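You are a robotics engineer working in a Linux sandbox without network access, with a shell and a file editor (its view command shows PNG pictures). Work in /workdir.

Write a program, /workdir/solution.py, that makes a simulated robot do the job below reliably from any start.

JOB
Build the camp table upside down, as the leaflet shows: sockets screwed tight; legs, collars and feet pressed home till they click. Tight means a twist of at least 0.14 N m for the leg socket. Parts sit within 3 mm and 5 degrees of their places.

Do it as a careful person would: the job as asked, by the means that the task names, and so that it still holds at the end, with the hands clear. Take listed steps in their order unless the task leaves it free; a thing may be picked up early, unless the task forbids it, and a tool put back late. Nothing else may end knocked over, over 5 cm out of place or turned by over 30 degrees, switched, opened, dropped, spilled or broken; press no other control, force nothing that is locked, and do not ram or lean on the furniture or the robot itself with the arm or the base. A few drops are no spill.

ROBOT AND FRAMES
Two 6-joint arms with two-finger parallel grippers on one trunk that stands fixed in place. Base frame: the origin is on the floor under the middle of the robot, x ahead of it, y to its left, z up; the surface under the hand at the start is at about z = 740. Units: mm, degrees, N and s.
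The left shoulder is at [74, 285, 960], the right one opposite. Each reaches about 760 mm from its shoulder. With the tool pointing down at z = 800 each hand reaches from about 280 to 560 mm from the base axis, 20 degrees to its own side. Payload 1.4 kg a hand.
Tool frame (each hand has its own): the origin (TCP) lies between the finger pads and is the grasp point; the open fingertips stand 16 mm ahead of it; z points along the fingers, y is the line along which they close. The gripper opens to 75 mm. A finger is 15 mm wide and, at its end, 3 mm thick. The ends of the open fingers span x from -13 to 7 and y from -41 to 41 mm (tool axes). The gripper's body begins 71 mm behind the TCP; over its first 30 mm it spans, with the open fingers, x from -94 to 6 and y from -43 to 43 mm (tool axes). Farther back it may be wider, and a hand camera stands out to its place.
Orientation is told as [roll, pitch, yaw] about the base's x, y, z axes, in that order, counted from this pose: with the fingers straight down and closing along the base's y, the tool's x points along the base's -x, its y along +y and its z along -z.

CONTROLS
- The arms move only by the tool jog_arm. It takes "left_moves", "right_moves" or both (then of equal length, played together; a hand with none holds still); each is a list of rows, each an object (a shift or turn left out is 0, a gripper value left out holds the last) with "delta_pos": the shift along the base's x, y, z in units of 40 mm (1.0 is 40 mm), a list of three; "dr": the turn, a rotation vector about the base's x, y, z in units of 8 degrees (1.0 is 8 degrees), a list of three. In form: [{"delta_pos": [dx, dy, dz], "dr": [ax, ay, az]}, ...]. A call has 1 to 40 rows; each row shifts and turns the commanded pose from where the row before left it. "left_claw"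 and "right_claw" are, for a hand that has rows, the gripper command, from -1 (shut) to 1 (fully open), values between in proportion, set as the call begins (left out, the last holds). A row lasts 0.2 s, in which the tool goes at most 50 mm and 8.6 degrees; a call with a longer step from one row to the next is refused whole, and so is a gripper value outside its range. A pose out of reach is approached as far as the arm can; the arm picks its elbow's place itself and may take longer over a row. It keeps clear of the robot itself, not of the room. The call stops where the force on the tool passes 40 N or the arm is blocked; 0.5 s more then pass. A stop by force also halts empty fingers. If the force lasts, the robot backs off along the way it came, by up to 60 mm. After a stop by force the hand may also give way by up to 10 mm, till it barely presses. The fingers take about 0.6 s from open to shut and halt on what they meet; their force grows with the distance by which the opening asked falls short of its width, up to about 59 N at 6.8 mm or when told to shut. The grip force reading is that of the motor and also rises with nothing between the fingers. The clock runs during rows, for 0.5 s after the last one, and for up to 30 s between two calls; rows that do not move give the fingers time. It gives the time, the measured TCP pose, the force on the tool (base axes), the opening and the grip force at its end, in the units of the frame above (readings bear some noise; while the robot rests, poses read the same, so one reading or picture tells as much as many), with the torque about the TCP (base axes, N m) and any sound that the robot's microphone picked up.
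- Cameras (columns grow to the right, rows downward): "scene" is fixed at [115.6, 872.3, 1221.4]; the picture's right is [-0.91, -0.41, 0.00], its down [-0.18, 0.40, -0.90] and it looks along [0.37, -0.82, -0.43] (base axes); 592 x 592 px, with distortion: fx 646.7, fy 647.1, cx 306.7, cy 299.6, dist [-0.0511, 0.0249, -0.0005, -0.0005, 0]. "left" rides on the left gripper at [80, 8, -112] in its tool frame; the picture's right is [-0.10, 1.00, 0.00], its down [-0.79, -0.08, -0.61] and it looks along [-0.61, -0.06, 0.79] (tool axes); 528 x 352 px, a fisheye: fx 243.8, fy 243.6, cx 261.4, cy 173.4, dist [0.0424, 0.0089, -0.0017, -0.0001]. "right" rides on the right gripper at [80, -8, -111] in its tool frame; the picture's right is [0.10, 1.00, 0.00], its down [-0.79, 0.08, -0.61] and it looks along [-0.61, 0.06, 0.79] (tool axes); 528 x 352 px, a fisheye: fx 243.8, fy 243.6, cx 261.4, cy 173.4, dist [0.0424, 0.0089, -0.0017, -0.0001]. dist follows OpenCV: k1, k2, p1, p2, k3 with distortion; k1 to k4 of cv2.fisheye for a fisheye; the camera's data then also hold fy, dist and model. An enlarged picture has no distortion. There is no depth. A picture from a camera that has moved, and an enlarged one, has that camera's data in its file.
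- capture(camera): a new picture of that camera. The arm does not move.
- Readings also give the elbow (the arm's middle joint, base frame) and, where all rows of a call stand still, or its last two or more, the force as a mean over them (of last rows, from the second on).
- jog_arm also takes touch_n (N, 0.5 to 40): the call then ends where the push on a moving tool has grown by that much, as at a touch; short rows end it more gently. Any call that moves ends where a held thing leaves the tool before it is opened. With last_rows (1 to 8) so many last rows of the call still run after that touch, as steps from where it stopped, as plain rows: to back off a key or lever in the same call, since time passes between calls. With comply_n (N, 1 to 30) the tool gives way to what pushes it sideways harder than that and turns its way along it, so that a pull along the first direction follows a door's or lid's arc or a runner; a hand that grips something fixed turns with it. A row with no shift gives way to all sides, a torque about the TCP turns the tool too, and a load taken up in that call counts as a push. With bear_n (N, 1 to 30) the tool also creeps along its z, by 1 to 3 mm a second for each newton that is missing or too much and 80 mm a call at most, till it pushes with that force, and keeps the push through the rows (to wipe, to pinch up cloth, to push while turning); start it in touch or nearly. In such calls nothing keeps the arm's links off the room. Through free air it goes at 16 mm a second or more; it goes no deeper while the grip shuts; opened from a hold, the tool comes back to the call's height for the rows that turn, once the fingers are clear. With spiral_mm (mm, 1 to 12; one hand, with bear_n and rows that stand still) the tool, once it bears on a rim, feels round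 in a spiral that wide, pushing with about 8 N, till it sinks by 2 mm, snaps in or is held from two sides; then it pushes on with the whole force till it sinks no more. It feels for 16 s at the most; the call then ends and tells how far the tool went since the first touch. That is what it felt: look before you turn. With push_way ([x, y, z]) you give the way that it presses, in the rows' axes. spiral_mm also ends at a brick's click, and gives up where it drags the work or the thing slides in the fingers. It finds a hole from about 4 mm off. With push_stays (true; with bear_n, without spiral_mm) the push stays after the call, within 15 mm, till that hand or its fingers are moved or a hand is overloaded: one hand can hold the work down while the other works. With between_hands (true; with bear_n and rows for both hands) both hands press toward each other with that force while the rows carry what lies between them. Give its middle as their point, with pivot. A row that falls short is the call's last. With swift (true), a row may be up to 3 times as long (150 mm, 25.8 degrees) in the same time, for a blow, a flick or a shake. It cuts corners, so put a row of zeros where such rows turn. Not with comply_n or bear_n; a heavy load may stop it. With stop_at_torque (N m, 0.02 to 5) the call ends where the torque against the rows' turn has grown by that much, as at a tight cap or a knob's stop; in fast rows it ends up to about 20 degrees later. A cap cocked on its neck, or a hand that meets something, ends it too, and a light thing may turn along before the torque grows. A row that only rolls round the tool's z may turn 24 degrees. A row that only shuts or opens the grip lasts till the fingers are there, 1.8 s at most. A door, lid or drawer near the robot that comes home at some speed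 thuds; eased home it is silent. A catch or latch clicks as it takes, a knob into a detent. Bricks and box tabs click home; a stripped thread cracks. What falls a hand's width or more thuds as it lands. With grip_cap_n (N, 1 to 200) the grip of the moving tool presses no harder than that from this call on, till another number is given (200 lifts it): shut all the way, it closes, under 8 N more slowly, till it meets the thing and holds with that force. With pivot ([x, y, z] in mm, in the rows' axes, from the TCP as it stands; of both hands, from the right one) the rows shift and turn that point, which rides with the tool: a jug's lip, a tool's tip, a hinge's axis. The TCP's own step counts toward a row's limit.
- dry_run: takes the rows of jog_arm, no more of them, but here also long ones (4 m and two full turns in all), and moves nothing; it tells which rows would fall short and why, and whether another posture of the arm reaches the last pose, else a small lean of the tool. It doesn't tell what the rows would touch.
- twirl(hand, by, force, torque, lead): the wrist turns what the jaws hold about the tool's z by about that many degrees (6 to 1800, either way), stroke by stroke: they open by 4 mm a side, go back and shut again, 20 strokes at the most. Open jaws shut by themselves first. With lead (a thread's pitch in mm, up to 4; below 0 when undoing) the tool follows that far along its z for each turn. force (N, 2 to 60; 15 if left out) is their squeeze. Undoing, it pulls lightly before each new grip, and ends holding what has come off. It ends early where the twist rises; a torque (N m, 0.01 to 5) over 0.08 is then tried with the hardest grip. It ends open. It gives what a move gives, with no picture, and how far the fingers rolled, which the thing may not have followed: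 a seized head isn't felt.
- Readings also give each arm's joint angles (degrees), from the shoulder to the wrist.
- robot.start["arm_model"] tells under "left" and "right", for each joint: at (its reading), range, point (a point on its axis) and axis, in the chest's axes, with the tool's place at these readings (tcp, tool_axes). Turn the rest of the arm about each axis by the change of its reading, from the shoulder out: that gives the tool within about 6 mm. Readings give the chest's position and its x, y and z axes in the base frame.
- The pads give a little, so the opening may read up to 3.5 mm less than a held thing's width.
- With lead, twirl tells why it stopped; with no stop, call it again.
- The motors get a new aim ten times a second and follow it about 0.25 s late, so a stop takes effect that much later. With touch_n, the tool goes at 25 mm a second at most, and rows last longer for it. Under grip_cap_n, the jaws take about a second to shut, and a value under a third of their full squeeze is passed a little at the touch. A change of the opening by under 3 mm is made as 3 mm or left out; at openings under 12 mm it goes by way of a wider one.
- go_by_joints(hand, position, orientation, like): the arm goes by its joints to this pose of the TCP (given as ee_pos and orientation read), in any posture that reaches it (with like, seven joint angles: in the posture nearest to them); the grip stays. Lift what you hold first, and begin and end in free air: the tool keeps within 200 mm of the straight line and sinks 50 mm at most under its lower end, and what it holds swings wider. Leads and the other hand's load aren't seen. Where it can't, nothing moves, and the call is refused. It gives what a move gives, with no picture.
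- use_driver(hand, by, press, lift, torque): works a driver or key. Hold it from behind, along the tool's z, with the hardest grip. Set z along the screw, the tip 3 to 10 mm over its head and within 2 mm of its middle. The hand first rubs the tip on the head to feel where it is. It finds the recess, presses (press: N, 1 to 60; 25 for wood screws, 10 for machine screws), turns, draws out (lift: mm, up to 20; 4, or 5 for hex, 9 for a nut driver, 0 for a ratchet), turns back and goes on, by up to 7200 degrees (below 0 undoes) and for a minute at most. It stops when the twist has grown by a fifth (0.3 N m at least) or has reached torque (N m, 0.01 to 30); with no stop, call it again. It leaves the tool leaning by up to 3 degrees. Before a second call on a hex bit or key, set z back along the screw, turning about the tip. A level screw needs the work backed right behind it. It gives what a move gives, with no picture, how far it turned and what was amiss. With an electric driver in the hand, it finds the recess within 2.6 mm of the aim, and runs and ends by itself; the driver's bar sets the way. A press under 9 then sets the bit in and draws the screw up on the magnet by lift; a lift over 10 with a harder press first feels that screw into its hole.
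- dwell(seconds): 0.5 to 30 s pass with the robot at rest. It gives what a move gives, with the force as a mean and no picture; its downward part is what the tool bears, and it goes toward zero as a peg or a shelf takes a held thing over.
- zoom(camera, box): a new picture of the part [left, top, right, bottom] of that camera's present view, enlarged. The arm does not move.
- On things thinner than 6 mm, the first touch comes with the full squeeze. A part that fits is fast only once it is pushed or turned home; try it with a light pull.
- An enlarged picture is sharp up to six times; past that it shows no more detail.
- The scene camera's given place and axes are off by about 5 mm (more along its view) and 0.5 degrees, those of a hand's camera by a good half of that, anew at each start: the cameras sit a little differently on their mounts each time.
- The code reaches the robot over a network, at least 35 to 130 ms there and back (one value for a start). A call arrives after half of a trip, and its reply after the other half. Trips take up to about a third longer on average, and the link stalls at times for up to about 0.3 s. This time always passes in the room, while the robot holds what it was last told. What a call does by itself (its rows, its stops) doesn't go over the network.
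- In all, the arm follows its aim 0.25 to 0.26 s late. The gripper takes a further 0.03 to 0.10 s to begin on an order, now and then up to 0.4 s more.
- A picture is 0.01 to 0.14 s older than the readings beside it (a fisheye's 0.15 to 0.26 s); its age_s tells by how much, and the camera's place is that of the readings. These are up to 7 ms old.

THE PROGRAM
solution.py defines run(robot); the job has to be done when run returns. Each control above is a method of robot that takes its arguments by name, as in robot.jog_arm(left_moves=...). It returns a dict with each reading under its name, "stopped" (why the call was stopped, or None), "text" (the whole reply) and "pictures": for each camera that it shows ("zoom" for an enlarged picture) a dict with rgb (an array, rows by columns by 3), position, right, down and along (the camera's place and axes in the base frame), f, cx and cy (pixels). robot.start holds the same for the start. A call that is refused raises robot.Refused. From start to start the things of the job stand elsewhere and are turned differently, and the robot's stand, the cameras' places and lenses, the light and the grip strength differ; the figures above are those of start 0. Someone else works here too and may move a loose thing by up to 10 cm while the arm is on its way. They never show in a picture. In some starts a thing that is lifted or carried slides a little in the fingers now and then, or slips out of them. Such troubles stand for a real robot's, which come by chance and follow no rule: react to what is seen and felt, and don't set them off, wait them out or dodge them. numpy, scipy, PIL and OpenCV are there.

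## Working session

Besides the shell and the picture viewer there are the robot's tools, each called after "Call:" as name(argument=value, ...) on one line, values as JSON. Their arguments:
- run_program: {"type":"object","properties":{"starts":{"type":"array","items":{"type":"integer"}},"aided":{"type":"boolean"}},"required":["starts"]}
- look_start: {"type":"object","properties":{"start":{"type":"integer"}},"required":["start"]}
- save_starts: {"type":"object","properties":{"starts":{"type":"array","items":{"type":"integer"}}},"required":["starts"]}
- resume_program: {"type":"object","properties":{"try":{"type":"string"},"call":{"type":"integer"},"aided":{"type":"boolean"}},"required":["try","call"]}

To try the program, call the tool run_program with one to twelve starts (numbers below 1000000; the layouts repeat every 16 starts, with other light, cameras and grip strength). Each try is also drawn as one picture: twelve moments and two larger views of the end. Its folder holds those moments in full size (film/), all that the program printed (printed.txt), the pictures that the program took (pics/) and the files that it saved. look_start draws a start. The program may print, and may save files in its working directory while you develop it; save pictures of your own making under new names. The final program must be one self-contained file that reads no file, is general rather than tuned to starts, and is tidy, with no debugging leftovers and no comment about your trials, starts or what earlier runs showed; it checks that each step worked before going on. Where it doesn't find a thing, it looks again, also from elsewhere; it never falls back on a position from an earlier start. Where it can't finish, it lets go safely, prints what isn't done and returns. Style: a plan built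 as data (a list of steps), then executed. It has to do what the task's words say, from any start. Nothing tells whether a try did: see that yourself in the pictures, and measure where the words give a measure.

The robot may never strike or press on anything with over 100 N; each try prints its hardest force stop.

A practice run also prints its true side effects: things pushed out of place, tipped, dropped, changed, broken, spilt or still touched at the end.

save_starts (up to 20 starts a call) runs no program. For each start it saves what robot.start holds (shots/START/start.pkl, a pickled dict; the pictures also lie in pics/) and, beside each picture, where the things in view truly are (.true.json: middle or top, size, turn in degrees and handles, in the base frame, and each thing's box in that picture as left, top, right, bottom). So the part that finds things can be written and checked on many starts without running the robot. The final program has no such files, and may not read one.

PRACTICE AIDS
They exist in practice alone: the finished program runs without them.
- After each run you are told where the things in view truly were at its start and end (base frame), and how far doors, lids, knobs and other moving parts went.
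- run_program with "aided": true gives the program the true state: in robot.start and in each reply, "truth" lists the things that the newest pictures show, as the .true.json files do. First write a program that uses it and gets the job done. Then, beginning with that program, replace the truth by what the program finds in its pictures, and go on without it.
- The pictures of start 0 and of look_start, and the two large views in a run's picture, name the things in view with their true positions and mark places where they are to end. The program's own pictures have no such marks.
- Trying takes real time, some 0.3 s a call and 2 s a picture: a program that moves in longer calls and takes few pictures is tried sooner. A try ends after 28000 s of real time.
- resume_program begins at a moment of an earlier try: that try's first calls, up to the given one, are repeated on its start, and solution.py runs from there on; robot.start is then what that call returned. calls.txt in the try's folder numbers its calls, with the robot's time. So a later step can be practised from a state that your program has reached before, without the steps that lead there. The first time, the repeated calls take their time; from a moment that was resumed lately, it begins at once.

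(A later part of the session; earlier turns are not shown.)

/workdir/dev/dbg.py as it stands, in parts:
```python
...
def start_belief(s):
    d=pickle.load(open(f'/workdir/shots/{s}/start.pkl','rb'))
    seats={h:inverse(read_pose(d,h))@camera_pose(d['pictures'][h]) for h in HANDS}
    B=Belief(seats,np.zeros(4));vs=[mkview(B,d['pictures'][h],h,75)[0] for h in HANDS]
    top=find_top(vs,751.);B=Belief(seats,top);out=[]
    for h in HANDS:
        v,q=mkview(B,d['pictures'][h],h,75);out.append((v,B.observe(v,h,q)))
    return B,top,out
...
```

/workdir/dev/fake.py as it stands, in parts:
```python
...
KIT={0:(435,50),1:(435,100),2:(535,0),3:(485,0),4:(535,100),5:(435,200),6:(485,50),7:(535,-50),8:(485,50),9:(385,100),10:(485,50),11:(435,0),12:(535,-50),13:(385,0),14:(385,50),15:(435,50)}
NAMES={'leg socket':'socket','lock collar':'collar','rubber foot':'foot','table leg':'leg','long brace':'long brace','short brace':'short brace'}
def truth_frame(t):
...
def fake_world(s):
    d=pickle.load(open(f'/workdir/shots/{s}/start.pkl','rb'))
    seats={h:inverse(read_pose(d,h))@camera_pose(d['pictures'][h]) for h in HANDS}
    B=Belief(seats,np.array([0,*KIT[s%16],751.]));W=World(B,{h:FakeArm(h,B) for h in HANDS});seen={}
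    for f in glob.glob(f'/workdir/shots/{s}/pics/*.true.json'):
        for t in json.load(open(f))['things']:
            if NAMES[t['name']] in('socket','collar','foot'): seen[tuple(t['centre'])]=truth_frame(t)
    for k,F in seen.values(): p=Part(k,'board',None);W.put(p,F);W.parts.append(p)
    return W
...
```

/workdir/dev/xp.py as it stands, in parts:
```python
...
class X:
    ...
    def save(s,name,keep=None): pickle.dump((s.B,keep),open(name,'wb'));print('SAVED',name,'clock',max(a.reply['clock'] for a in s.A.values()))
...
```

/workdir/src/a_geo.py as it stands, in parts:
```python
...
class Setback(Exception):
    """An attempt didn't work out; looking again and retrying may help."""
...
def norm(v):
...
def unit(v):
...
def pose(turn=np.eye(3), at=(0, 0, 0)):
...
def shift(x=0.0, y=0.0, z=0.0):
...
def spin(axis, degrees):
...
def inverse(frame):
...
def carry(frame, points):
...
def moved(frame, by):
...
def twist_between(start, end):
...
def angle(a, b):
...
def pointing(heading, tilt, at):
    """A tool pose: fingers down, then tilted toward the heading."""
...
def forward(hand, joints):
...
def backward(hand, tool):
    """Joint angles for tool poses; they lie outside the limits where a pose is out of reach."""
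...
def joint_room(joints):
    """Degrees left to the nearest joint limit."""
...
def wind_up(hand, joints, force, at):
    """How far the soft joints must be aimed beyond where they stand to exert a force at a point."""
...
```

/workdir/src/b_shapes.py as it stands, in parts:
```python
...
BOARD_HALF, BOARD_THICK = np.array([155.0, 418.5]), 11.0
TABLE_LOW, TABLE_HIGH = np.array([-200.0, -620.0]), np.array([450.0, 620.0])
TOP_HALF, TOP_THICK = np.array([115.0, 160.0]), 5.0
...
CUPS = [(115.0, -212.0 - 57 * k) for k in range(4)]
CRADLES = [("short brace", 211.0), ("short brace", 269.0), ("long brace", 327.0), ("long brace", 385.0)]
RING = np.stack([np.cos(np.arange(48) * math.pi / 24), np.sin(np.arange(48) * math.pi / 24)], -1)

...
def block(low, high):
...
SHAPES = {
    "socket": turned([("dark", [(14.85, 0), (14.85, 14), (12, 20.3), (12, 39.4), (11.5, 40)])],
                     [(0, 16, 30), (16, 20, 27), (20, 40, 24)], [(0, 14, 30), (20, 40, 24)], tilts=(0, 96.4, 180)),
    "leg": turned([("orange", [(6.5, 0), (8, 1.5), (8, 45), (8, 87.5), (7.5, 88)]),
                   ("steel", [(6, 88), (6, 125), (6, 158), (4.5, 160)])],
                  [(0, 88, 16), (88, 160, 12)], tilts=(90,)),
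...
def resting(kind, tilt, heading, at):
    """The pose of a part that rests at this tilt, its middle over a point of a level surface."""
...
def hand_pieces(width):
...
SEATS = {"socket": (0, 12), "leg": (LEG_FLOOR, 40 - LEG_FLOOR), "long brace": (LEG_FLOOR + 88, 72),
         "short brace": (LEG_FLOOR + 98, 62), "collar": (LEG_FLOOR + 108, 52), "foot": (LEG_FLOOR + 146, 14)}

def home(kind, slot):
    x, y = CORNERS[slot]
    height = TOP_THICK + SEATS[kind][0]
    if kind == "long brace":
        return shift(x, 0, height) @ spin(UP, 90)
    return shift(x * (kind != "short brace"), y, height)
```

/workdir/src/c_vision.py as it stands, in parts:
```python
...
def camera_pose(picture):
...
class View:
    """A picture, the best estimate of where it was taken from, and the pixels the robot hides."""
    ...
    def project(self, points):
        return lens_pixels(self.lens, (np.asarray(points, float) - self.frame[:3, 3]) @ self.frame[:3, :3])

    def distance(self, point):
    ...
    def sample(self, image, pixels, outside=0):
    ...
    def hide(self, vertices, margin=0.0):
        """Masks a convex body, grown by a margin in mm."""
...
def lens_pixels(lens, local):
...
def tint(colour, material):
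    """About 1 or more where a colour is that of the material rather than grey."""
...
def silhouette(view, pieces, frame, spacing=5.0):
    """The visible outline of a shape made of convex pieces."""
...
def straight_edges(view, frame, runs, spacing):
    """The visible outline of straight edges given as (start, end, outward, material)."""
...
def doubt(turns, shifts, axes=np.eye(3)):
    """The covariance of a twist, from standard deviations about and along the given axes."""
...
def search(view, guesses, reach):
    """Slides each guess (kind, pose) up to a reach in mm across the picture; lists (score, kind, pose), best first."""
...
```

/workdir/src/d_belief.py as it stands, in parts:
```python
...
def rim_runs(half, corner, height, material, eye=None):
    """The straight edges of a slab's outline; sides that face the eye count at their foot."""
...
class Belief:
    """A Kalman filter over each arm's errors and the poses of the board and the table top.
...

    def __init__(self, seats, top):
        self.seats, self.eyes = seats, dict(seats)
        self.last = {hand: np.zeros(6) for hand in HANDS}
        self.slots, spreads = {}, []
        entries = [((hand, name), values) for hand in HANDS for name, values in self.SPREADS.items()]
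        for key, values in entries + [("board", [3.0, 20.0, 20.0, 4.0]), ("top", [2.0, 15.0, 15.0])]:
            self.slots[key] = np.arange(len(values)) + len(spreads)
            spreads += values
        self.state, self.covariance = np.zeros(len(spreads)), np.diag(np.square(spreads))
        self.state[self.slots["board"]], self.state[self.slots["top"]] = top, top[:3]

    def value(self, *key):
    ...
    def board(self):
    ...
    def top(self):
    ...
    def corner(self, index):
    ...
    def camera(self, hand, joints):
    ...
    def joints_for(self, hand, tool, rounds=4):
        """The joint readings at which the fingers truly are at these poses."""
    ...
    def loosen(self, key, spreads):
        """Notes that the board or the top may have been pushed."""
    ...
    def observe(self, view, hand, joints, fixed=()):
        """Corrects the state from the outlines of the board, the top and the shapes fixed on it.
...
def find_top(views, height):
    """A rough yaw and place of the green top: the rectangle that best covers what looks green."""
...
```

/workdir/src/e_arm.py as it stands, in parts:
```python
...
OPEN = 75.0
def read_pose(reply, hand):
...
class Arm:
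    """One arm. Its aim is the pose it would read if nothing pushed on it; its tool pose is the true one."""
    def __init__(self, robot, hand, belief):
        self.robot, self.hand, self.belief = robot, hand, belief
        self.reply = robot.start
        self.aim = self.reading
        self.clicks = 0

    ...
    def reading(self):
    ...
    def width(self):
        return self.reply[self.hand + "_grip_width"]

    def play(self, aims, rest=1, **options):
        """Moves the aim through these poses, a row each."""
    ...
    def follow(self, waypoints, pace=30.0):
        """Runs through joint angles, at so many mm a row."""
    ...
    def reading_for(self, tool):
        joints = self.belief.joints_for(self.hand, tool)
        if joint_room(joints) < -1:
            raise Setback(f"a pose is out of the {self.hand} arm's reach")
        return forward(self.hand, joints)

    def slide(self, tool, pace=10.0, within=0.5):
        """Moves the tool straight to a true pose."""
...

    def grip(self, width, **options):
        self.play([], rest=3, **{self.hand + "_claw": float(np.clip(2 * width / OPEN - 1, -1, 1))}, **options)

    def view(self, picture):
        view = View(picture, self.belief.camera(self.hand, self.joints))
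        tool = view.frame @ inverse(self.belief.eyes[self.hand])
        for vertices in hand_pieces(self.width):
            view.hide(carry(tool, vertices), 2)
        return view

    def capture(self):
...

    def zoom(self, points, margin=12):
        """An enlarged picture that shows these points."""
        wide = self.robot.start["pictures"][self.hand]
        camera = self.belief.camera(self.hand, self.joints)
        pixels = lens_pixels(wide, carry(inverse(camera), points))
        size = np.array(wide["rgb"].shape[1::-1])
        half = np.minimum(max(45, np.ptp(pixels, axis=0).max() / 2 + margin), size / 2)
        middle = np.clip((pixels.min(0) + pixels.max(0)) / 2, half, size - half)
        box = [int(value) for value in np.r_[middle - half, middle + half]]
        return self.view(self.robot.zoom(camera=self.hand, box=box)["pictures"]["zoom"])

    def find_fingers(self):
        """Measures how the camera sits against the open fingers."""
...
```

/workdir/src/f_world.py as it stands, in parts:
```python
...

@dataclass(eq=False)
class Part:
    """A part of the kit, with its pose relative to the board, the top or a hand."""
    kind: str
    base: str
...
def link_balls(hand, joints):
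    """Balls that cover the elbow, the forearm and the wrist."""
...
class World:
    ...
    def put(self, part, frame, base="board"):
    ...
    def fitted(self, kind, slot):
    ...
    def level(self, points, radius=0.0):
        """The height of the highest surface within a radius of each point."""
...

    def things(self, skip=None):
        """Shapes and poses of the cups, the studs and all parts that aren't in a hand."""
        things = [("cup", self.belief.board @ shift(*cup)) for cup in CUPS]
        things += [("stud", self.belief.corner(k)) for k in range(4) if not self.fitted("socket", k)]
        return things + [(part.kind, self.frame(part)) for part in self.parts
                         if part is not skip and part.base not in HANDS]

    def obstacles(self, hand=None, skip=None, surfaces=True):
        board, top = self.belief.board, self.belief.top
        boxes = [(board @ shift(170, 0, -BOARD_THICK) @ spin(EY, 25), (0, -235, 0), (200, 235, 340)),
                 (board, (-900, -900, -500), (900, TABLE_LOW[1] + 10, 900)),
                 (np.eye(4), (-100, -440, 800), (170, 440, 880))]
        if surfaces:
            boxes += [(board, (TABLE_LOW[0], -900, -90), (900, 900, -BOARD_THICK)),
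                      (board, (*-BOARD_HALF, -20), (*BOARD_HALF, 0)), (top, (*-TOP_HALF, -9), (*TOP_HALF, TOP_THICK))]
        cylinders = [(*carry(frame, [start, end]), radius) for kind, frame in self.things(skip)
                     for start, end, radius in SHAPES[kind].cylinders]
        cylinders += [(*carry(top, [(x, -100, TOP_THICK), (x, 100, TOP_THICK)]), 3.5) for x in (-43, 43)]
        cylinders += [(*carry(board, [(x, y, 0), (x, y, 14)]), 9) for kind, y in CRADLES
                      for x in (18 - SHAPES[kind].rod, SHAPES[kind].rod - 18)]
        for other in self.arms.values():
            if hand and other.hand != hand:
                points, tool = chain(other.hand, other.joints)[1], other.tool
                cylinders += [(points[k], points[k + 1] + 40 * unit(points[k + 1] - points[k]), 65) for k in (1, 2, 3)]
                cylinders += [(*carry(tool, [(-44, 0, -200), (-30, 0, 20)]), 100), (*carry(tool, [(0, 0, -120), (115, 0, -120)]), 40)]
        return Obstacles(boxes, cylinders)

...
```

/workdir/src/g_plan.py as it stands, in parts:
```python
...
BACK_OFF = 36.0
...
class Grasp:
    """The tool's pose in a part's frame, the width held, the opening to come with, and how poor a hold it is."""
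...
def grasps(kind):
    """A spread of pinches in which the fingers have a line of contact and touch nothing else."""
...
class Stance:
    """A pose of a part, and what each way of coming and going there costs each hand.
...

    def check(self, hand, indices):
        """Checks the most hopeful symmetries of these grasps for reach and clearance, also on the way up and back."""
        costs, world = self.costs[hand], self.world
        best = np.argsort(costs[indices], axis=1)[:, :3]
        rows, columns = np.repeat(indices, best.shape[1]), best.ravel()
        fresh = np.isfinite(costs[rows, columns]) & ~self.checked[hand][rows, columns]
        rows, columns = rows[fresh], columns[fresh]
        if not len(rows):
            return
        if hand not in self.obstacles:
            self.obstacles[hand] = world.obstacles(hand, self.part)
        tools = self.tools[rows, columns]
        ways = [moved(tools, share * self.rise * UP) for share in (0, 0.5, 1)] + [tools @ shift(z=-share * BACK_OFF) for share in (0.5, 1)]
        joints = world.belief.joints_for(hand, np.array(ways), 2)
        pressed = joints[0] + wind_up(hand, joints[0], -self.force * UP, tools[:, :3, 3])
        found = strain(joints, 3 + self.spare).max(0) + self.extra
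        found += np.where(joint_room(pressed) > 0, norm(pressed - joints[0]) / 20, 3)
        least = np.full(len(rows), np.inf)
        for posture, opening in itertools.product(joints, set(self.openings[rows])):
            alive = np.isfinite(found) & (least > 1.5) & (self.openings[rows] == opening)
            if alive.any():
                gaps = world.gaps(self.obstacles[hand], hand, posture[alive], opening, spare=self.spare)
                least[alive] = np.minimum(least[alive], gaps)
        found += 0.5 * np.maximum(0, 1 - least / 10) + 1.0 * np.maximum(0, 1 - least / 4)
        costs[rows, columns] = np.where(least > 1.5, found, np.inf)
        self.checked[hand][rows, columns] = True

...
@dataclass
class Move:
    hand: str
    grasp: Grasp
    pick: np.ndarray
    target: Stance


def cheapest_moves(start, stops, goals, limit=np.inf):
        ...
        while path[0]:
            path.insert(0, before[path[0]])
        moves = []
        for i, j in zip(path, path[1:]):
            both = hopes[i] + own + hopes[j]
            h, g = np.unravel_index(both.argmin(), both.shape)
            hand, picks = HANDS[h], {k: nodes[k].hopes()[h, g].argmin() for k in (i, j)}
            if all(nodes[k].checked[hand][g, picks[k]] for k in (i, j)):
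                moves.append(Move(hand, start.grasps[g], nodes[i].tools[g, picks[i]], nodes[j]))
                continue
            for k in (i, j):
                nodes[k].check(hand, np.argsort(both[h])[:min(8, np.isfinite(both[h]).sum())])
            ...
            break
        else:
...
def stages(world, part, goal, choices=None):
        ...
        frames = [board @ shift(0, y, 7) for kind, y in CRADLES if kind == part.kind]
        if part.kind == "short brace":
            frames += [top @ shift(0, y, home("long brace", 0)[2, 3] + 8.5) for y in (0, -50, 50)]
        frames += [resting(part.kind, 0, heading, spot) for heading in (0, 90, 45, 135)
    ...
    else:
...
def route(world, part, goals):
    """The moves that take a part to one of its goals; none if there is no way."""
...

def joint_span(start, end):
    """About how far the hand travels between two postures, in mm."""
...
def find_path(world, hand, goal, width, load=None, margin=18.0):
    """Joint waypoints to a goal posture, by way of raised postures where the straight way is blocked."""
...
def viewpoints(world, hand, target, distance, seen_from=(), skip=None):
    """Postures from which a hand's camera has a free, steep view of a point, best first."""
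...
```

View /workdir/pics/t.png

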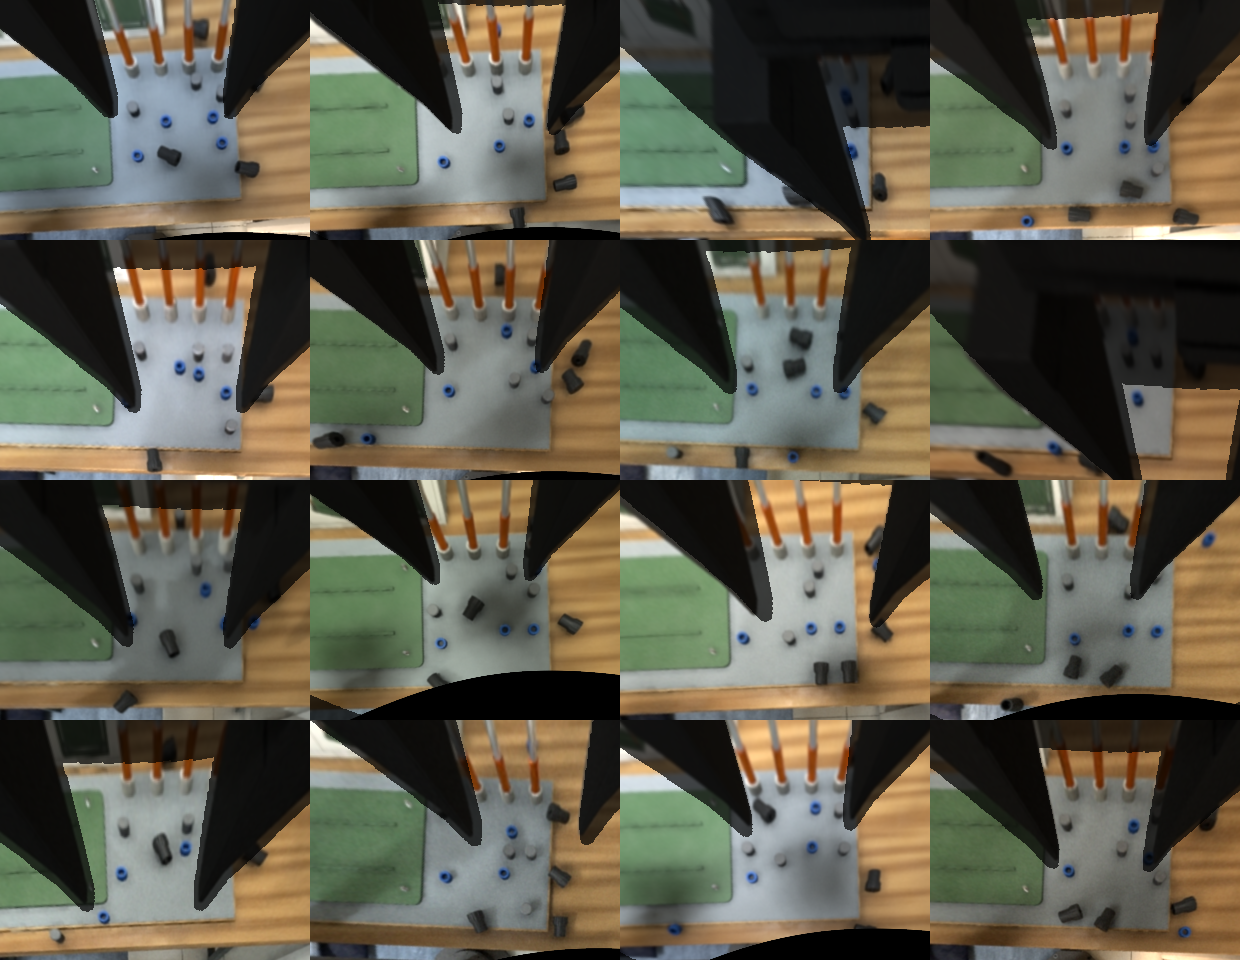

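```bash
cd /workdir; python - <<'E'
p='src/g_plan.py';s=open(p).read()
s=s.replace('''class Move:
    hand: str''','''class Move:
    """One grip; pick is the tool's pose in the part's frame."""
    hand: str''')
s=s.replace("nodes[i].tools[g, picks[i]], nodes[j]))","inverse(nodes[i].frame) @ nodes[i].tools[g, picks[i]], nodes[j]))")
s=s.replace('''    def check(self, hand, indices):''','''    def check(self, hand, indices, count=3):''').replace("axis=1)[:, :3]\n","axis=1)[:, :count]\n")
s=s.replace('''

@dataclass
class Move:''','''
    def best(self, hand):
        """The cheapest cost and tool pose for one hand."""
        while True:
            hopes = self.hopes()[HANDS.index(hand)]
            g, k = np.unravel_index(hopes.argmin(), hopes.shape)
            if np.isinf(hopes[g, k]) or self.checked[hand][g, k]:
                return hopes[g, k], self.tools[g, k]
            self.check(hand, np.argsort(hopes.min(1))[:8])


@dataclass
class Move:''')
s=s.replace('''def joint_span''','''def longest_stroke(world, part, frame):
    """The hand, the grasp and the clockwise run of spins, in degrees, that turn a socket best."""
    upper = {round(angle(grasp.frame[:3, 2], -UP)): grasp for grasp in grasps(part.kind)[::-1]
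             if grasp.frame[2, 3] > 25 and grasp.frame[0, 2] >= 0 and grasp.frame[2, 2] < -0.45}
    stance, best = Stance(world, part, frame, 5, choices=list(upper.values())), (0.0, None)
    for hand in HANDS:
        stance.check(hand, np.arange(len(upper)), 36)
        for (tilt, grasp), costs in zip(upper.items(), stance.costs[hand]):
            for first, count in itertools.product(range(36), range(4, 19)):
                merit = np.sum(1.3 - costs[(first - np.arange(count)) % 36]) * (1 - tilt / 120)
                if merit > best[0]:
                    best = (merit, (hand, grasp, 10.0 * (first - np.arange(count))))
    return best[1]


def joint_span''')
open(p,'w').write(s)
p='src/e_arm.py';s=open(p).read()
s=s.replace('''        self.reply = robot.start
''','''        self.reply, self.lens = robot.start, robot.start["pictures"][hand]
''').replace('''        wide = self.robot.start["pictures"][self.hand]
''','').replace("lens_pixels(wide,","lens_pixels(self.lens,").replace('wide["rgb"]','self.lens["rgb"]').replace("max(45, np.ptp","max(least, np.ptp").replace("def zoom(self, points, margin=12):","def zoom(self, points, margin=8):").replace('''        size = np.array(self.lens''','''        least = max(45, 60 * self.lens["f"] / norm(np.mean(points, 0) - camera[:3, 3]))
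        size = np.array(self.lens''')
s=s.replace('''        tool = view.frame @ inverse(self.belief.eyes[self.hand])
        for vertices in hand_pieces(self.width):
            view.hide(carry(tool, vertices), 2)
''','''        for vertices in hand_pieces(self.width + 1):
            view.hide(carry(self.tool, vertices), 1.5)
''')
s=s.replace('''        if joint_room(joints) < -1:''','''        if np.min(joint_room(joints)) < -1:''')
s=s.replace('''    def grip(self''','''    def pushing(self, tool, force):
        """The aim at which the tool, held up at this pose, presses straight down with a force."""
        joints = backward(self.hand, self.reading_for(tool))
        return forward(self.hand, joints + wind_up(self.hand, joints, -force * UP, forward(self.hand, joints)[:3, 3]))

    def grip(self''')
s=s.replace('''        self.play([], rest=3, **{self.hand + "_claw": float(np.clip(2 * width / OPEN - 1, -1, 1))}, **options)
''','''        self.play([], rest=3, **{self.hand + "_claw": float(np.clip(2 * width / OPEN - 1, -1, 1))})
''').replace("def grip(self, width, **options):","def grip(self, width):")
s+='\n\n'
open(p,'w').write(s)
p='src/f_world.py';s=open(p).read()
s=s.replace('''    def things(self''','''    def rest(self, kind, frame):
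        """This pose, raised or lowered until the part touches what is under it."""
        corners = carry(frame, SHAPES[kind].vertices)
        corners = np.vstack([corners, (corners[len(RING):] + corners[:-len(RING)]) / 2])
        return moved(frame, UP * (self.level(corners) - corners[:, 2]).max())

    def loose(self, kind):
        return [part for part in self.parts if part.kind == kind and part.slot is None]

    def held(self, hand):
        return next((part for part in self.parts if part.base == hand), None)

    def mask(self, view, skip=(), within=np.inf):
        """Hides the known things, as far as they are within a distance of the camera."""
        bodies = [carry(self.belief.board @ LEAFLET[0], block(*LEAFLET[1:]))]
        bodies += [carry(frame, vertices[::1 + len(vertices) // 16]) for kind, frame in self.things(skip, True)
                   for _, vertices in SHAPES[kind].pieces]
        for arm in self.arms.values():
            bodies += [ball[:3] + block((-35,) * 3, (35,) * 3) for ball in link_balls(arm.hand, arm.joints)[:6]]
        for vertices in bodies:
            if view.distance(vertices.mean(0)) < within:
                view.hide(vertices, 2.5)

    def things(self''')
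a=s.index("    def things(self");b=s.index("    def obstacles")
s=s[:a]+'''    def things(self, skip=(), held=False):
        """Shapes and poses of the cups, the bare studs and the parts."""
        things = [("cup", self.belief.board @ shift(*cup)) for cup in CUPS]
        things += [("stud", self.belief.corner(k)) for k in range(4) if not self.fitted("socket", k) and k not in skip]
        return things + [(part.kind, self.frame(part)) for part in self.parts
                         if part not in skip and (held or part.base not in HANDS)]

'''+s[b:]
s=s.replace("(board @ shift(170, 0, -BOARD_THICK) @ spin(EY, 25), (0, -235, 0), (200, 235, 340))","(board @ LEAFLET[0], *LEAFLET[1:])").replace("self.things(skip)\n","self.things([skip])\n")
open(p,'w').write(s)
p='src/b_shapes.py';s=open(p).read()
s=s.replace("RING = np","LEAFLET = (shift(170, 0, -BOARD_THICK) @ spin(EY, 25), (0, -235, 0), (200, 235, 340))\nRING = np")
open(p,'w').write(s)
E
cat > src/h_find.py <<'E'
# ---------------------------------------------------------------- finding loose parts

STOCK = {"socket": 4, "leg": 4, "long brace": 2, "short brace": 2, "collar": 4, "foot": 4}
GOOD_FIT = 0.5


def disc(diameter):
    return cv2.getStructuringElement(cv2.MORPH_ELLIPSE, (diameter, diameter))


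def suspects(world, view):
    """Places where something stands out from the table, clearest first, with the kinds it may be."""
    xs, ys = np.arange(TABLE_LOW[0] - 4, 330, 2.0), np.arange(TABLE_LOW[1] + 10, TABLE_HIGH[1], 2.0)
    ground = carry(world.belief.board, np.stack(np.broadcast_arrays(xs[:, None], ys[None], 4.0), -1))
    pixels = view.project(ground)
    colour = view.sample(view.image, pixels)
    seen = (view.sample(view.hidden, pixels, 1) == 0) & (angle(ground - view.frame[:3, 3], -UP) < 52)
    light = np.log(colour.max(-1) + 10) * seen
    darkness = cv2.morphologyEx(light.astype(np.float32), cv2.MORPH_BLACKHAT, disc(27))
    blue, orange = tint(colour, "blue"), tint(colour, "orange")
    cues = [(blue - 0.4, ["collar"]), (orange - 0.9, ["leg"]),
            (darkness / 0.3 * (blue < 1) * (orange < 1.4), ["socket", "foot", "long brace", "short brace"])]
    found = []
    for cue, kinds in cues:
        cue = cv2.morphologyEx((cue * seen).astype(np.float32), cv2.MORPH_OPEN, disc(3))
        cue = cv2.GaussianBlur(cue, (0, 0), 2.0)
        for i, j in np.argwhere((cue > 0.45) & (cue == cv2.dilate(cue, disc(19)))):
            near = (slice(max(i - 9, 0), i + 10), slice(max(j - 9, 0), j + 10))
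            found.append((cue[i, j], np.average(ground[near], (0, 1), cue[near].clip(0) ** 2), kinds))
    return [entry[1:] for entry in sorted(found, key=lambda entry: -entry[0])]


def leans(kind, frame):
    return min(abs(angle(frame[:3, 2], UP) - tilt) for tilt in SHAPES[kind].tilts) > 7


def refine(world, view, kind, frame):
    """Fits a part that rests on the table, starting from a close guess."""
    tilt = 6 if leans(kind, frame) else 0.7
    return fit_shape([view], SHAPES[kind].pieces, world.rest(kind, frame), doubt([tilt, tilt, 4], [1.5, 1.5, 0.8]),
                     SHAPES[kind].middle)


def identify(world, view, point, kinds):
    """The kind and fit that best explain what lies at a point, in any pose that it can rest in."""
    def guesses(tilts):
        return [(kind, world.rest(kind, resting(kind, tilt, heading, point))) for kind in kinds for tilt in tilts(kind)
                for heading in (range(0, 360, 12) if tilt % 180 else [0])]

    def fits(candidates, count):
        chosen = []
        for _, kind, frame in search(view, candidates, 22):
            if len(chosen) < count and all(kind != other or angle(frame[:3, 2], known[:3, 2]) > 25 for other, known in chosen):
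                chosen.append((kind, frame))
        return [(kind, refine(world, view, kind, frame)) for kind, frame in chosen]

    def merit(entry):
        kind, fit = entry
        return fit.quality + 0.05 * (kind == "socket") + 0.05 * (fit.frame[2, 2] > 0.9) - 0.06 * leans(kind, fit.frame)

    found = fits(guesses(lambda kind: SHAPES[kind].tilts), 4)
    if world.level(point, 30) != world.level(point, -30):
        found += fits(guesses(lambda kind: (20, 40, 60, 78, 112, 128)), 2)
    return max(found, key=merit)


E
cat > src/i_skills.py <<'E'
# ---------------------------------------------------------------- the work


@dataclass(frozen=True)
class Step:
    kind: str
    slot: int
    action: str


class Builder:
    def __init__(self, robot):
        pictures = robot.start["pictures"]
        seats = {hand: inverse(read_pose(robot.start, hand)) @ camera_pose(pictures[hand]) for hand in HANDS}
        self.robot, self.belief = robot, Belief(seats)
        self.arms = {hand: Arm(robot, hand, self.belief) for hand in HANDS}
        self.world = World(self.belief, self.arms)
        self.parked = set()

    # ---- getting about

    def travel(self, arm, joints):
        if arm.hand in self.parked or len(self.parked) == 0:
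            self.park(self.arms["left" if arm.hand == "right" else "right"])
        self.drive(arm, joints)

    def drive(self, arm, joints):
        part = self.world.held(arm.hand)
        self.parked.discard(arm.hand)
        arm.follow(find_path(self.world, arm.hand, joints, arm.width, part and (part.kind, part.local)))

    def park(self, arm):
        if arm.hand not in self.parked:
            self.drive(arm, backward(arm.hand, pointing(0, 15, MOUNT[arm.hand] + (230, 50, 90))))
            self.parked.add(arm.hand)

    # ---- looking

    def look(self, arm):
        """Takes a wide picture and corrects the belief from it."""
        view = arm.capture()
        self.world.mask(view)
        view.share = self.belief.observe(view, arm.hand, arm.joints)
        return view

    def lookouts(self, hand, target, distance, count, skip=None):
        """Takes a hand's camera to several views of a point and yields each wide picture."""
        arm, eyes = self.arms[hand], []
        for _ in range(count):
            for joints in viewpoints(self.world, hand, target, distance, eyes, skip)[:3]:
                try:
                    self.travel(arm, joints)
                except Setback:
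                    continue
                view = self.look(arm)
                eyes.append(view.frame[:3, 3])
                yield view
                break

    def close_up(self, arm, points, skip):
        view = arm.zoom(points)
        self.world.mask(view, skip, view.distance(np.mean(points, 0)) + 5)
        return view

    def get_bearings(self):
        """Finds the top, and calibrates both arms and their cameras against it."""
        pictures = self.robot.start["pictures"]
        views = [arm.view(pictures[hand]) for hand, arm in self.arms.items()]
        self.belief.begin(find_top(views + [View(pictures["scene"], camera_pose(pictures["scene"]))], BOARD_HEIGHT))
        for hand, arm in self.arms.items():
            self.look(arm)
        for hand, arm in self.arms.items():
            middle = self.belief.top[:3, 3] + (0, -60 * SIDE[hand], 0)
            for k, view in enumerate(self.lookouts(hand, middle, 260, 4)):
                if k == 0:
                    arm.find_fingers()

    def missing(self, kinds):
        return [kind for kind in kinds if sum(part.kind == kind for part in self.world.parts) < STOCK[kind]]

    def inspect(self, arm, view):
        """Identifies whatever stands out in a wide picture as a part that is still missing."""
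        world = self.world
        for point, kinds in suspects(world, view)[:14]:
            kinds = self.missing(kinds)
            if not kinds or self.part_at(point, 20):
                continue
            close = self.close_up(arm, point + block((-38, -38, -12), (38, 38, 20)), ())
            kind, fit = identify(world, close, point, kinds)
            if fit.quality > GOOD_FIT and not self.part_at(carry(fit.frame, SHAPES[kind].middle), 18):
                world.parts.append(Part(kind, "board", inverse(self.belief.board) @ fit.frame))

    def part_at(self, point, radius):
        return any(norm(carry(self.world.frame(part), SHAPES[part.kind].middle) - point) < radius for part in self.world.parts)

    def survey(self, kinds, first=None):
        """Looks over the table until all parts of these kinds are known."""
        places = [(-40, -280), (-60, -440), (-165, -130), (120, -470), (190, -300), (-165, -330), (-150, -530),
                  (-165, 60), (0, 0), (60, -540), (200, -420), (-165, 250), (0, 300), (140, 100), (0, 480)]
        targets = [carry(self.belief.board, (x, y, 0)) for x, y in places]
        for target in ([first] if first is not None else []) + targets:
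            hand = "left" if target[1] > 60 else "right"
            for view in self.lookouts(hand, target, 230, 1) if self.missing(kinds) else ():
                self.inspect(self.arms[hand], view)

    def relocate(self, arm, part):
        """Measures a loose part again from close by."""
        world, shape, before = self.world, SHAPES[part.kind], self.world.frame(part)
        middle = carry(before, shape.middle)
        if shape.height > 50 or shape.rod:
            view = self.close_up(arm, carry(before, shape.vertices[::12]), [part])
            fit = fit_shape([view], shape.pieces, before, doubt(0.7, [2, 2, 0.7]))
        else:
            view = self.close_up(arm, middle + block((-25, -25, -15), (25, 25, 15)), [part])
            turns = (-12, -6, 0, 6, 12) if before[2, 2] < 0.99 else (0,)
            guesses = [(part.kind, pose(at=middle) @ spin(UP, turn) @ moved(before, -middle)) for turn in turns]
            fit = refine(world, view, part.kind, search(view, guesses, 10)[0][2])
        if fit.quality < GOOD_FIT - 0.1:
            world.parts.remove(part)
            self.lost_at = middle
            raise Setback(f"a {part.kind} isn't where it was")
        world.put(part, fit.frame, part.base)

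    def measure_hold(self, arm, part):
        """Measures how a part sits in the fingers, where it may have slid or swung."""
        shape, tool, before = SHAPES[part.kind], arm.tool, self.world.frame(part)
        view = self.close_up(arm, carry(before, shape.vertices[::12]), [part])
        covariance = doubt([0.3, 3, 0.3], [0.7, 0.3, 0.7], tool[:3, :3]) + doubt(0, [0, 0, 2.5])
        fit = fit_shape([view], shape.pieces, before, covariance, inverse(part.local)[:3, 3])
        self.world.put(part, fit.frame, arm.hand)

    def sight(self, arm, kind, slot):
        """Corrects the belief from an enlarged picture of what a part is to be put on."""
        under = [self.world.fitted("socket" if kind == "leg" else "leg", k) for k in corners_of(kind, slot)]
        fixed = [(SHAPES[part.kind].pieces, part.local) for part in under if part]
        fixed = fixed if kind != "socket" else [(SHAPES["stud"].pieces, home(kind, slot))]
        mouth = self.belief.top @ home(kind, slot) @ shift(z=SEATS[kind][1] - 10)
        view = arm.zoom(carry(mouth, block((-20 - SHAPES[kind].rod, -20, -20), (20 + SHAPES[kind].rod, 20, 20))))
        self.world.mask(view, under + [slot], view.distance(mouth[:3, 3]) + 5)
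        return self.belief.observe(view, arm.hand, arm.joints, fixed)

    # ---- handling

    def pick(self, part, move):
        arm, grasp, world = self.arms[move.hand], move.grasp, self.world
        arm.grip(grasp.opening)
        self.travel(arm, self.belief.joints_for(arm.hand, world.frame(part) @ move.pick @ shift(z=-BACK_OFF)))
        self.look(arm)
        self.relocate(arm, part)
        tool = world.frame(part) @ move.pick
        arm.slide(tool @ shift(z=-22), within=1.2)
        arm.slide(tool, within=0.7)
        error = (inverse(arm.tool) @ tool)[:3, 3]
        arm.grip(0)
        if not -4.5 < arm.width - grasp.width < 2.5:
            arm.grip(grasp.opening)
            arm.slide(arm.tool @ shift(z=-BACK_OFF), within=0)
            raise Setback(f"the fingers didn't close on the {part.kind} as they should")
        part.base, part.local = arm.hand, shift(*error * (1, 0, 1)) @ inverse(move.pick)
        arm.opening = grasp.opening
        arm.slide(moved(arm.tool, 30 * UP), within=0)
        return arm

    def pose_for(self, arm, part, stance):
        """The pose of a held part in a stance, spun as suits the hand best."""
        hold = Grasp(inverse(part.local), arm.width, arm.opening, 0)
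        cost, tool = Stance(self.world, part, stance.frame, stance.rise, stance.force, choices=[hold]).best(arm.hand)
        if np.isinf(cost):
            raise Setback(f"the {part.kind} can't be put there as it is held")
        return tool @ part.local

    def hover(self, arm, part, stance, base):
        """Carries a held part over a stance; returns its pose there relative to the board or the top."""
        place = inverse(self.world.base(base)) @ self.pose_for(arm, part, stance)
        above = moved(self.world.base(base) @ place, stance.rise * UP) @ inverse(part.local)
        self.travel(arm, self.belief.joints_for(arm.hand, above))
        self.look(arm)
        self.measure_hold(arm, part)
        return place

    def release(self, arm, part, frame, base):
        arm.grip(arm.opening)
        self.world.put(part, frame, base)
        arm.aim = arm.reading
        arm.slide(arm.tool @ shift(z=-BACK_OFF), within=0)

    def set_down(self, arm, part, stance):
        base = "top" if self.world.level(stance.frame[:3, 3]) > self.belief.board[2, 3] else "board"
        place = self.hover(arm, part, stance, base)
        tool = self.world.base(base) @ place @ inverse(part.local)
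        arm.slide(moved(tool, 5 * UP), within=1.0)
        arm.lower(tool, -2.0)
        arm.ease()
        self.release(arm, part, self.world.base(base) @ place, base)

    def goals(self, part, step):
        frame, travel = self.belief.top @ home(step.kind, step.slot), SEATS[step.kind][1]
        short = (0, 20, 40) if step.action == "thread" else (0,)
        return [Stance(self.world, part, moved(frame, up * UP), travel + 16 - up, 15 * (step.action == "press"), up / 25)
                for up in short]

    def deliver(self, step):
        """Starts a part on its seat, regripping on the way as needed; ends holding it there."""
        target = (self.belief.top @ home(step.kind, step.slot))[:3, 3]
        for part in sorted(self.world.loose(step.kind), key=lambda part: norm(self.world.frame(part)[:3, 3] - target)):
            for _ in range(5):
                moves = route(self.world, part, self.goals(part, step))
                if not moves:
                    break
                arm = self.pick(part, moves[0])
                if len(moves) == 1:
                    self.insert(arm, part, step, moves[0].target)
                    return arm, part
                self.set_down(arm, part, moves[0].target)
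        raise Setback(f"no {step.kind} can be reached")

    def insert(self, arm, part, step, stance):
        place = self.hover(arm, part, stance, "top")
        self.sight(arm, step.kind, step.slot)
        travel = SEATS[step.kind][1] - (place[2, 3] - home(step.kind, step.slot)[2, 3])
        for offset in [(0, 0), (1.6, 0), (-1.6, 0), (0, 1.6), (0, -1.6), (3.2, 0), (-3.2, 0)]:
            tool = self.belief.top @ place @ inverse(part.local)
            ahead = unit(np.cross(tool[:3, 1], UP))
            tool = moved(tool, offset[0] * ahead + offset[1] * np.cross(UP, ahead))
            arm.slide(moved(tool, (travel + 4) * UP))
            if arm.lower(tool, travel - 8) < travel - 4.5:
                part.slot, arm.seat = step.slot, tool
                return
            arm.ease()
        raise Setback(f"the {part.kind} didn't go on")

    # ---- fastening

    def screw(self, step):
        part = self.world.fitted(step.kind, step.slot)
        seat = home(step.kind, step.slot)
        if part is None:
            arm, part = self.deliver(step)
            arm.ease()
            self.release(arm, part, self.belief.top @ seat @ shift(z=4), "top")
        hand, grasp, spins = longest_stroke(self.world, part, self.belief.top @ seat)
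        arm, turned, stops = self.arms[hand], 0.0, 0
        arm.grip(grasp.opening)

        def tools(spins):
            return self.belief.top @ seat @ shift(z=max(0.0, 3.8 - turned / 288)) @ spin(UP, spins) @ grasp.frame

        self.travel(arm, self.belief.joints_for(hand, tools(spins[0]) @ shift(z=-BACK_OFF)))
        for _ in range(40):
            self.belief.loosen("top", [0.7, 2, 2])
            self.look(arm)
            self.sight(arm, "leg", step.slot)
            arm.slide(tools(spins[0]), within=0.7)
            arm.grip(0)
            before = arm.tool
            run = np.arange(spins[0], spins[-1], -6.0) if not stops else spins[0] - np.arange(1, 9)
            try:
                arm.play(arm.reading_for(tools(run)), stop_at_torque=0.18 if stops else 0.15)
                stops = 0
            except Setback:
                if "torque" not in arm.reply["stopped"]:
                    raise
                stops += 1
            done = -twist_between(before, arm.tool)[2]
            turned += done
            arm.grip(grasp.opening)
            self.world.put(part, tools(0) @ inverse(grasp.frame), "top")
            if stops == 2:
                break
            self.belief.loosen("top", [0.7, 2, 2])
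            self.look(arm)
            arm.aim = arm.reading
            arm.play(arm.reading_for(tools(np.linspace(spins[0] - done, spins[0], 2 + int(abs(done) / 8)))))
        arm.aim = arm.reading
        arm.slide(arm.tool @ shift(z=-BACK_OFF), within=0)
        self.belief.loosen("top", [2, 5, 5])
        self.look(arm)
        part.local, part.done = seat, stops == 2

    def press(self, step):
        arm, part = self.deliver(step)
        arm.lower(arm.seat, 0)
        clicks = arm.clicks
        for force in range(3, 34, 3):
            arm.play([arm.pushing(moved(arm.seat, UP * (arm.tool[2, 3] - arm.seat[2, 3])), force)])
            if arm.clicks > clicks:
                break
        arm.ease()
        self.release(arm, part, self.belief.top @ home(step.kind, step.slot), "top")
        self.belief.loosen("top", [0.7, 2, 2])
        part.done = arm.clicks > clicks

    def thread(self, step):
        arm, part = self.deliver(step)
        arm.lower(arm.seat, 0)
        arm.ease()
        self.release(arm, part, self.belief.top @ home(step.kind, step.slot), "top")
        self.belief.loosen("top", [0.7, 2, 2])
        part.done = True

    def perform(self, step):
        self.survey([step.kind])
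        getattr(self, step.action)(step)


PLAN = ([Step("socket", slot, "screw") for slot in (1, 3, 0, 2)]
        + [Step("leg", slot, "press") for slot in (1, 0, 3, 2)]
        + [Step("long brace", slot, "thread") for slot in (0, 2)]
        + [Step("short brace", slot, "thread") for slot in (0, 1)]
        + [Step("collar", slot, "press") for slot in (1, 0, 3, 2)]
        + [Step("foot", slot, "press") for slot in (1, 0, 3, 2)])


def run(robot):
    builder = Builder(robot)
    builder.get_bearings()
    builder.survey(STOCK)
    for step in PLAN:
        builder.perform(step)
E
python - <<'E'
p='/workdir/src/e_arm.py';s=open(p).read()
s=s.replace('''    def pushing(self''','''    def lower(self, tool, until):
        """Goes gently down to a height above this pose, or till it is held up; returns the height reached."""
        aimed = self.aim[2, 3] - self.reading[2, 3] + self.tool[2, 3] - tool[2, 3]
        while True:
            height = self.tool[2, 3] - tool[2, 3]
            if height < until + 0.5 or height - aimed > 10:
                return height
            step = np.clip(height - until, 2.5, 5 if height - aimed > 4 else 8)
            aimed -= step
            self.play([self.reading_for(moved(tool, aimed * UP))], rest=0)

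    def ease(self):
        """Stops pushing."""
        self.play([self.reading])

    def pushing(self''')
open(p,'w').write(s)
p='/workdir/src/d_belief.py';s=open(p).read()
s=s.replace("def __init__(self, seats, top):","def __init__(self, seats):").replace('''        self.state[self.slots["board"]], self.state[self.slots["top"]] = top, top[:3]
''','''
    def begin(self, top):
        """Starts from a rough yaw and place of the top, which lies in the middle of the board."""
        self.state[self.slots["board"]], self.state[self.slots["top"]] = top, top[:3]
''')
open(p,'w').write(s)
p='/workdir/src/b_shapes.py';s=open(p).read()
s=s.replace("TABLE_LOW, TABLE","BOARD_HEIGHT = 740 + BOARD_THICK\nTABLE_LOW, TABLE",1).replace('''def home(kind''','''def corners_of(kind, slot):
    return [slot, slot + (1 if kind == "long brace" else 2)] if SHAPES[kind].rod else [slot]


def home(kind''')
open(p,'w').write(s)
p='/workdir/dev/dbg.py';s=open(p).read()
s=s.replace("B=Belief(seats,np.zeros(4))","B=Belief(seats)").replace("B=Belief(seats,top)","B.begin(top)")
open(p,'w').write(s)
p='/workdir/dev/fake.py';s=open(p).read()
s=s.replace("B=Belief(seats,np.array([0,*KIT[s%16],751.]));","B=Belief(seats);B.begin(np.array([0,*KIT[s%16],751.]));")
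open(p,'w').write(s)
E
cat > dev/tail.py <<'E'


# ================= dev harness
import sys,os,pickle,time,traceback,inspect as _insp
from PIL import Image
np.set_printoptions(precision=1,suppress=True,linewidth=200)
_NAMES={'leg socket':'socket','lock collar':'collar','rubber foot':'foot','table leg':'leg','long brace':'long brace','short brace':'short brace'}
class _R:
    def __init__(s,r): s.r=r;s.start=r.start;s.n=0;s.clock=0;s.truth=r.start.get('truth');s.pics=0
    def __getattr__(s,k):
        f=getattr(s.r,k)
        if k=='Refused': return f
        def g(**a):
            s.n+=1;o=f(**a);s.clock=o.get('clock',s.clock);s.pics+=k in('zoom','capture')
            if o.get('truth'): s.truth=o['truth']
            return o
        return g
_G={}
def _log(*a): _G['f'].write(f"[{_G['r'].n} {_G['r'].clock:.0f}] "+'  '*_G.get('d',0)+' '.join(str(x) for x in a)+'\n')
def _fmt(x):
    if isinstance(x,Part): return f'<{x.kind} {x.base} {x.slot}>'
    if isinstance(x,Arm): return x.hand
    if isinstance(x,Stance): return f'S{x.frame[:3,3]}t{angle(x.frame[:3,2],UP):.0f}'
    if isinstance(x,Move): return f'M({x.hand} ga{angle(x.pick[:3,2],-UP):.0f}{"+-"[int(x.grasp.frame[0,2]<0)]} w{x.grasp.width} {x.grasp.frame[:3,3]} {_fmt(x.target)})'
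    if isinstance(x,np.ndarray): return str(x[:3,3]) if x.shape==(4,4) else str(x) if x.size<8 else '..'
    if isinstance(x,(list,tuple)): return '['+' '.join(map(_fmt,x[:6]))+']'
    if isinstance(x,float): return f'{x:.2f}'
    if isinstance(x,View): return 'view'
    return str(x)[:90]
def _trace(cls,name):
    f=getattr(cls,name)
    def g(self,*a,**k):
        _log(name,*map(_fmt,a));_G['d']=_G.get('d',0)+1
        try:
            o=f(self,*a,**k)
            if o is not None and not isinstance(o,(Arm,tuple)): _log('=',_fmt(o))
            return o
        except Setback as e:
            if not getattr(e,'said',0): _log('SETBACK',e);e.said=1
            raise
        finally: _G['d']-=1
    setattr(cls,name,g)
def _pic(v,lines,tag):
    im=np.clip(v.rgb*(150/max(np.percentile(v.rgb,80),40)),0,255).astype(np.uint8)
    cs,_=cv2.findContours(v.hidden,cv2.RETR_LIST,cv2.CHAIN_APPROX_NONE);cv2.drawContours(im,cs,-1,(255,255,0),1)
    for l in lines:
        for u in v.project(l.points): cv2.circle(im,(int(round(u[0])),int(round(u[1]))),1,(255,0,0),-1)
    os.makedirs('dbg',exist_ok=True);Image.fromarray(im).save(f"dbg/{_G['r'].n:04d}_{tag.replace(' ','')}.jpg",quality=88)
_fit=fit_shape
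def fit_shape(views,pieces,frame,cov,pivot=(0,0,0),*a,**k):
    f=_fit(views,pieces,frame,cov,pivot,*a,**k);kind=next((n for n,s in SHAPES.items() if s.pieces is pieces),'x');who=sys._getframe(1).f_code.co_name
    if any(fr.function=='identify' for fr in _insp.stack(0)[1:6]): return f
    _log('fit',kind,carry(f.frame,pivot),f'tilt {angle(f.frame[:3,2],UP):.1f} q{f.quality:.2f} n{len(f.matched)} moved',twist_between(frame@shift(*pivot),f.frame@shift(*pivot)))
    _pic(views[0],[silhouette(v,pieces,f.frame) for v in views[:1]],who+'_'+kind);return f
_ident=identify
def identify(world,view,point,kinds):
    kind,f=_ident(world,view,point,kinds);_log('identify',point,kinds,'->',kind,carry(f.frame,SHAPES[kind].middle),f'tilt {angle(f.frame[:3,2],UP):.0f} q{f.quality:.2f}')
    _pic(view,[silhouette(view,SHAPES[kind].pieces,f.frame)],'id_'+kind);return kind,f
_obs=Belief.observe
def _observe(self,view,hand,joints,fixed=()):
    rel=lambda:inverse(self.top)@self.tool(hand,joints);a=rel();o=_obs(self,view,hand,joints,fixed)
    _log('obs',hand[0],'zoom' if fixed else '',f'{o:.2f} tool/top moved',twist_between(a,rel()),'top',self.value('top'),'board',self.value('board'))
    if fixed or o<.3: _pic(view,[silhouette(view,p,self.top@pl) for p,pl in fixed]+[straight_edges(view,self.top,rim_runs(TOP_HALF,14,TOP_THICK,'green'),5)],'obs')
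    return o
Belief.observe=_observe
_play=Arm.play
def _play2(self,aims,rest=1,**o):
    try: _play(self,aims,rest,**o)
    finally:
        r=self.reply;h=self.hand;who=sys._getframe(1).f_code.co_name
        extra=[l for l in r['text'].split('\n') if not l.startswith(('left_','right_','chest','clock')) and l.strip()]
        F=np.array(r[h+'_force'])
        if who not in('settle','slide','follow') or extra or norm(F)>6:
            _log('.',who,self.tool[:3,3],'lag',twist_between(self.reading,self.aim),'F',F,'Mz',r[h+'_moment'][2],'w',r[h+'_grip_width'],*[e[:130] for e in extra])
Arm.play=_play2
for _n,_f in list(vars(Builder).items()):
    if callable(_f) and _n[0]!='_' and not _insp.isgeneratorfunction(_f) and _n not in('look','close_up','missing','part_at','goals','drive','park','travel','pose_for'): _trace(Builder,_n)
for _n in('lower',): _trace(Arm,_n)
def _save(b,name):
    st={k:v for k,v in vars(b).items() if k not in('robot','arms','world','belief')}
    pickle.dump((vars(b.belief),[vars(p) for p in b.world.parts],st,{h:{k:v for k,v in vars(a).items() if k not in('robot','belief')} for h,a in b.arms.items()},_G['start']),open(f'{name}.pkl','wb'));_log('CHECKPOINT',name,'pics',_G['r'].pics,'cpu',round(time.process_time()))
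_perform=Builder.perform
def _perform2(self,step):
    _save(self,f'cp{PLAN.index(step):02d}' if step in PLAN else 'cpx');return _perform(self,step)
Builder.perform=_perform2
_run=run
def run(robot):
    _G['f']=sys.stdout=open('out.txt','w',buffering=1);r=_G['r']=_R(robot);_G['start']={k:v for k,v in robot.start.items() if k!='truth'}
    try:
        if not RESUME: _run(r)
        else:
            bel,parts,st,arms,start=pickle.load(open(RESUME,'rb'));r.start=_G['start']=start;b=Builder(r);vars(b.belief).update(bel);b.world.parts=[Part(**p) for p in parts];vars(b).update(st)
            for h in HANDS: vars(b.arms[h]).update(arms[h])
            k=int(RESUME[-6:-4])
            if hasattr(b,'build'): b.build(PLAN[k:UNTIL])
            else:
                for step in PLAN[k:UNTIL]: b.perform(step)
            _save(b,f'cp{UNTIL or 20:02d}')
    except Exception: _log('CRASH',traceback.format_exc())
    _log('END pics',r.pics,'cpu',round(time.process_time()))
E
cat > build.py <<'E'
import glob,sys
s=''.join(open(f).read().rstrip('\n')+'\n\n\n' for f in sorted(glob.glob('/workdir/src/[a-z]_*.py'))).rstrip('\n')+'\n'
if len(sys.argv)>1:
    res=sys.argv[2] if len(sys.argv)>2 else None;until=int(sys.argv[3]) if len(sys.argv)>3 else None
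    s+=open('/workdir/dev/tail.py').read()+f"RESUME={res and '/workdir/runs/'+res!r};UNTIL={until}\n"
    if res: print([l for l in open('/workdir/runs/'+res.split('/')[0]+'/out.txt') if 'CHECKPOINT '+res[-8:-4] in l])
compile(s,'s','exec');open('/workdir/solution.py','w').write(s)
E
python build.py dev
```

```text
(no output)
```

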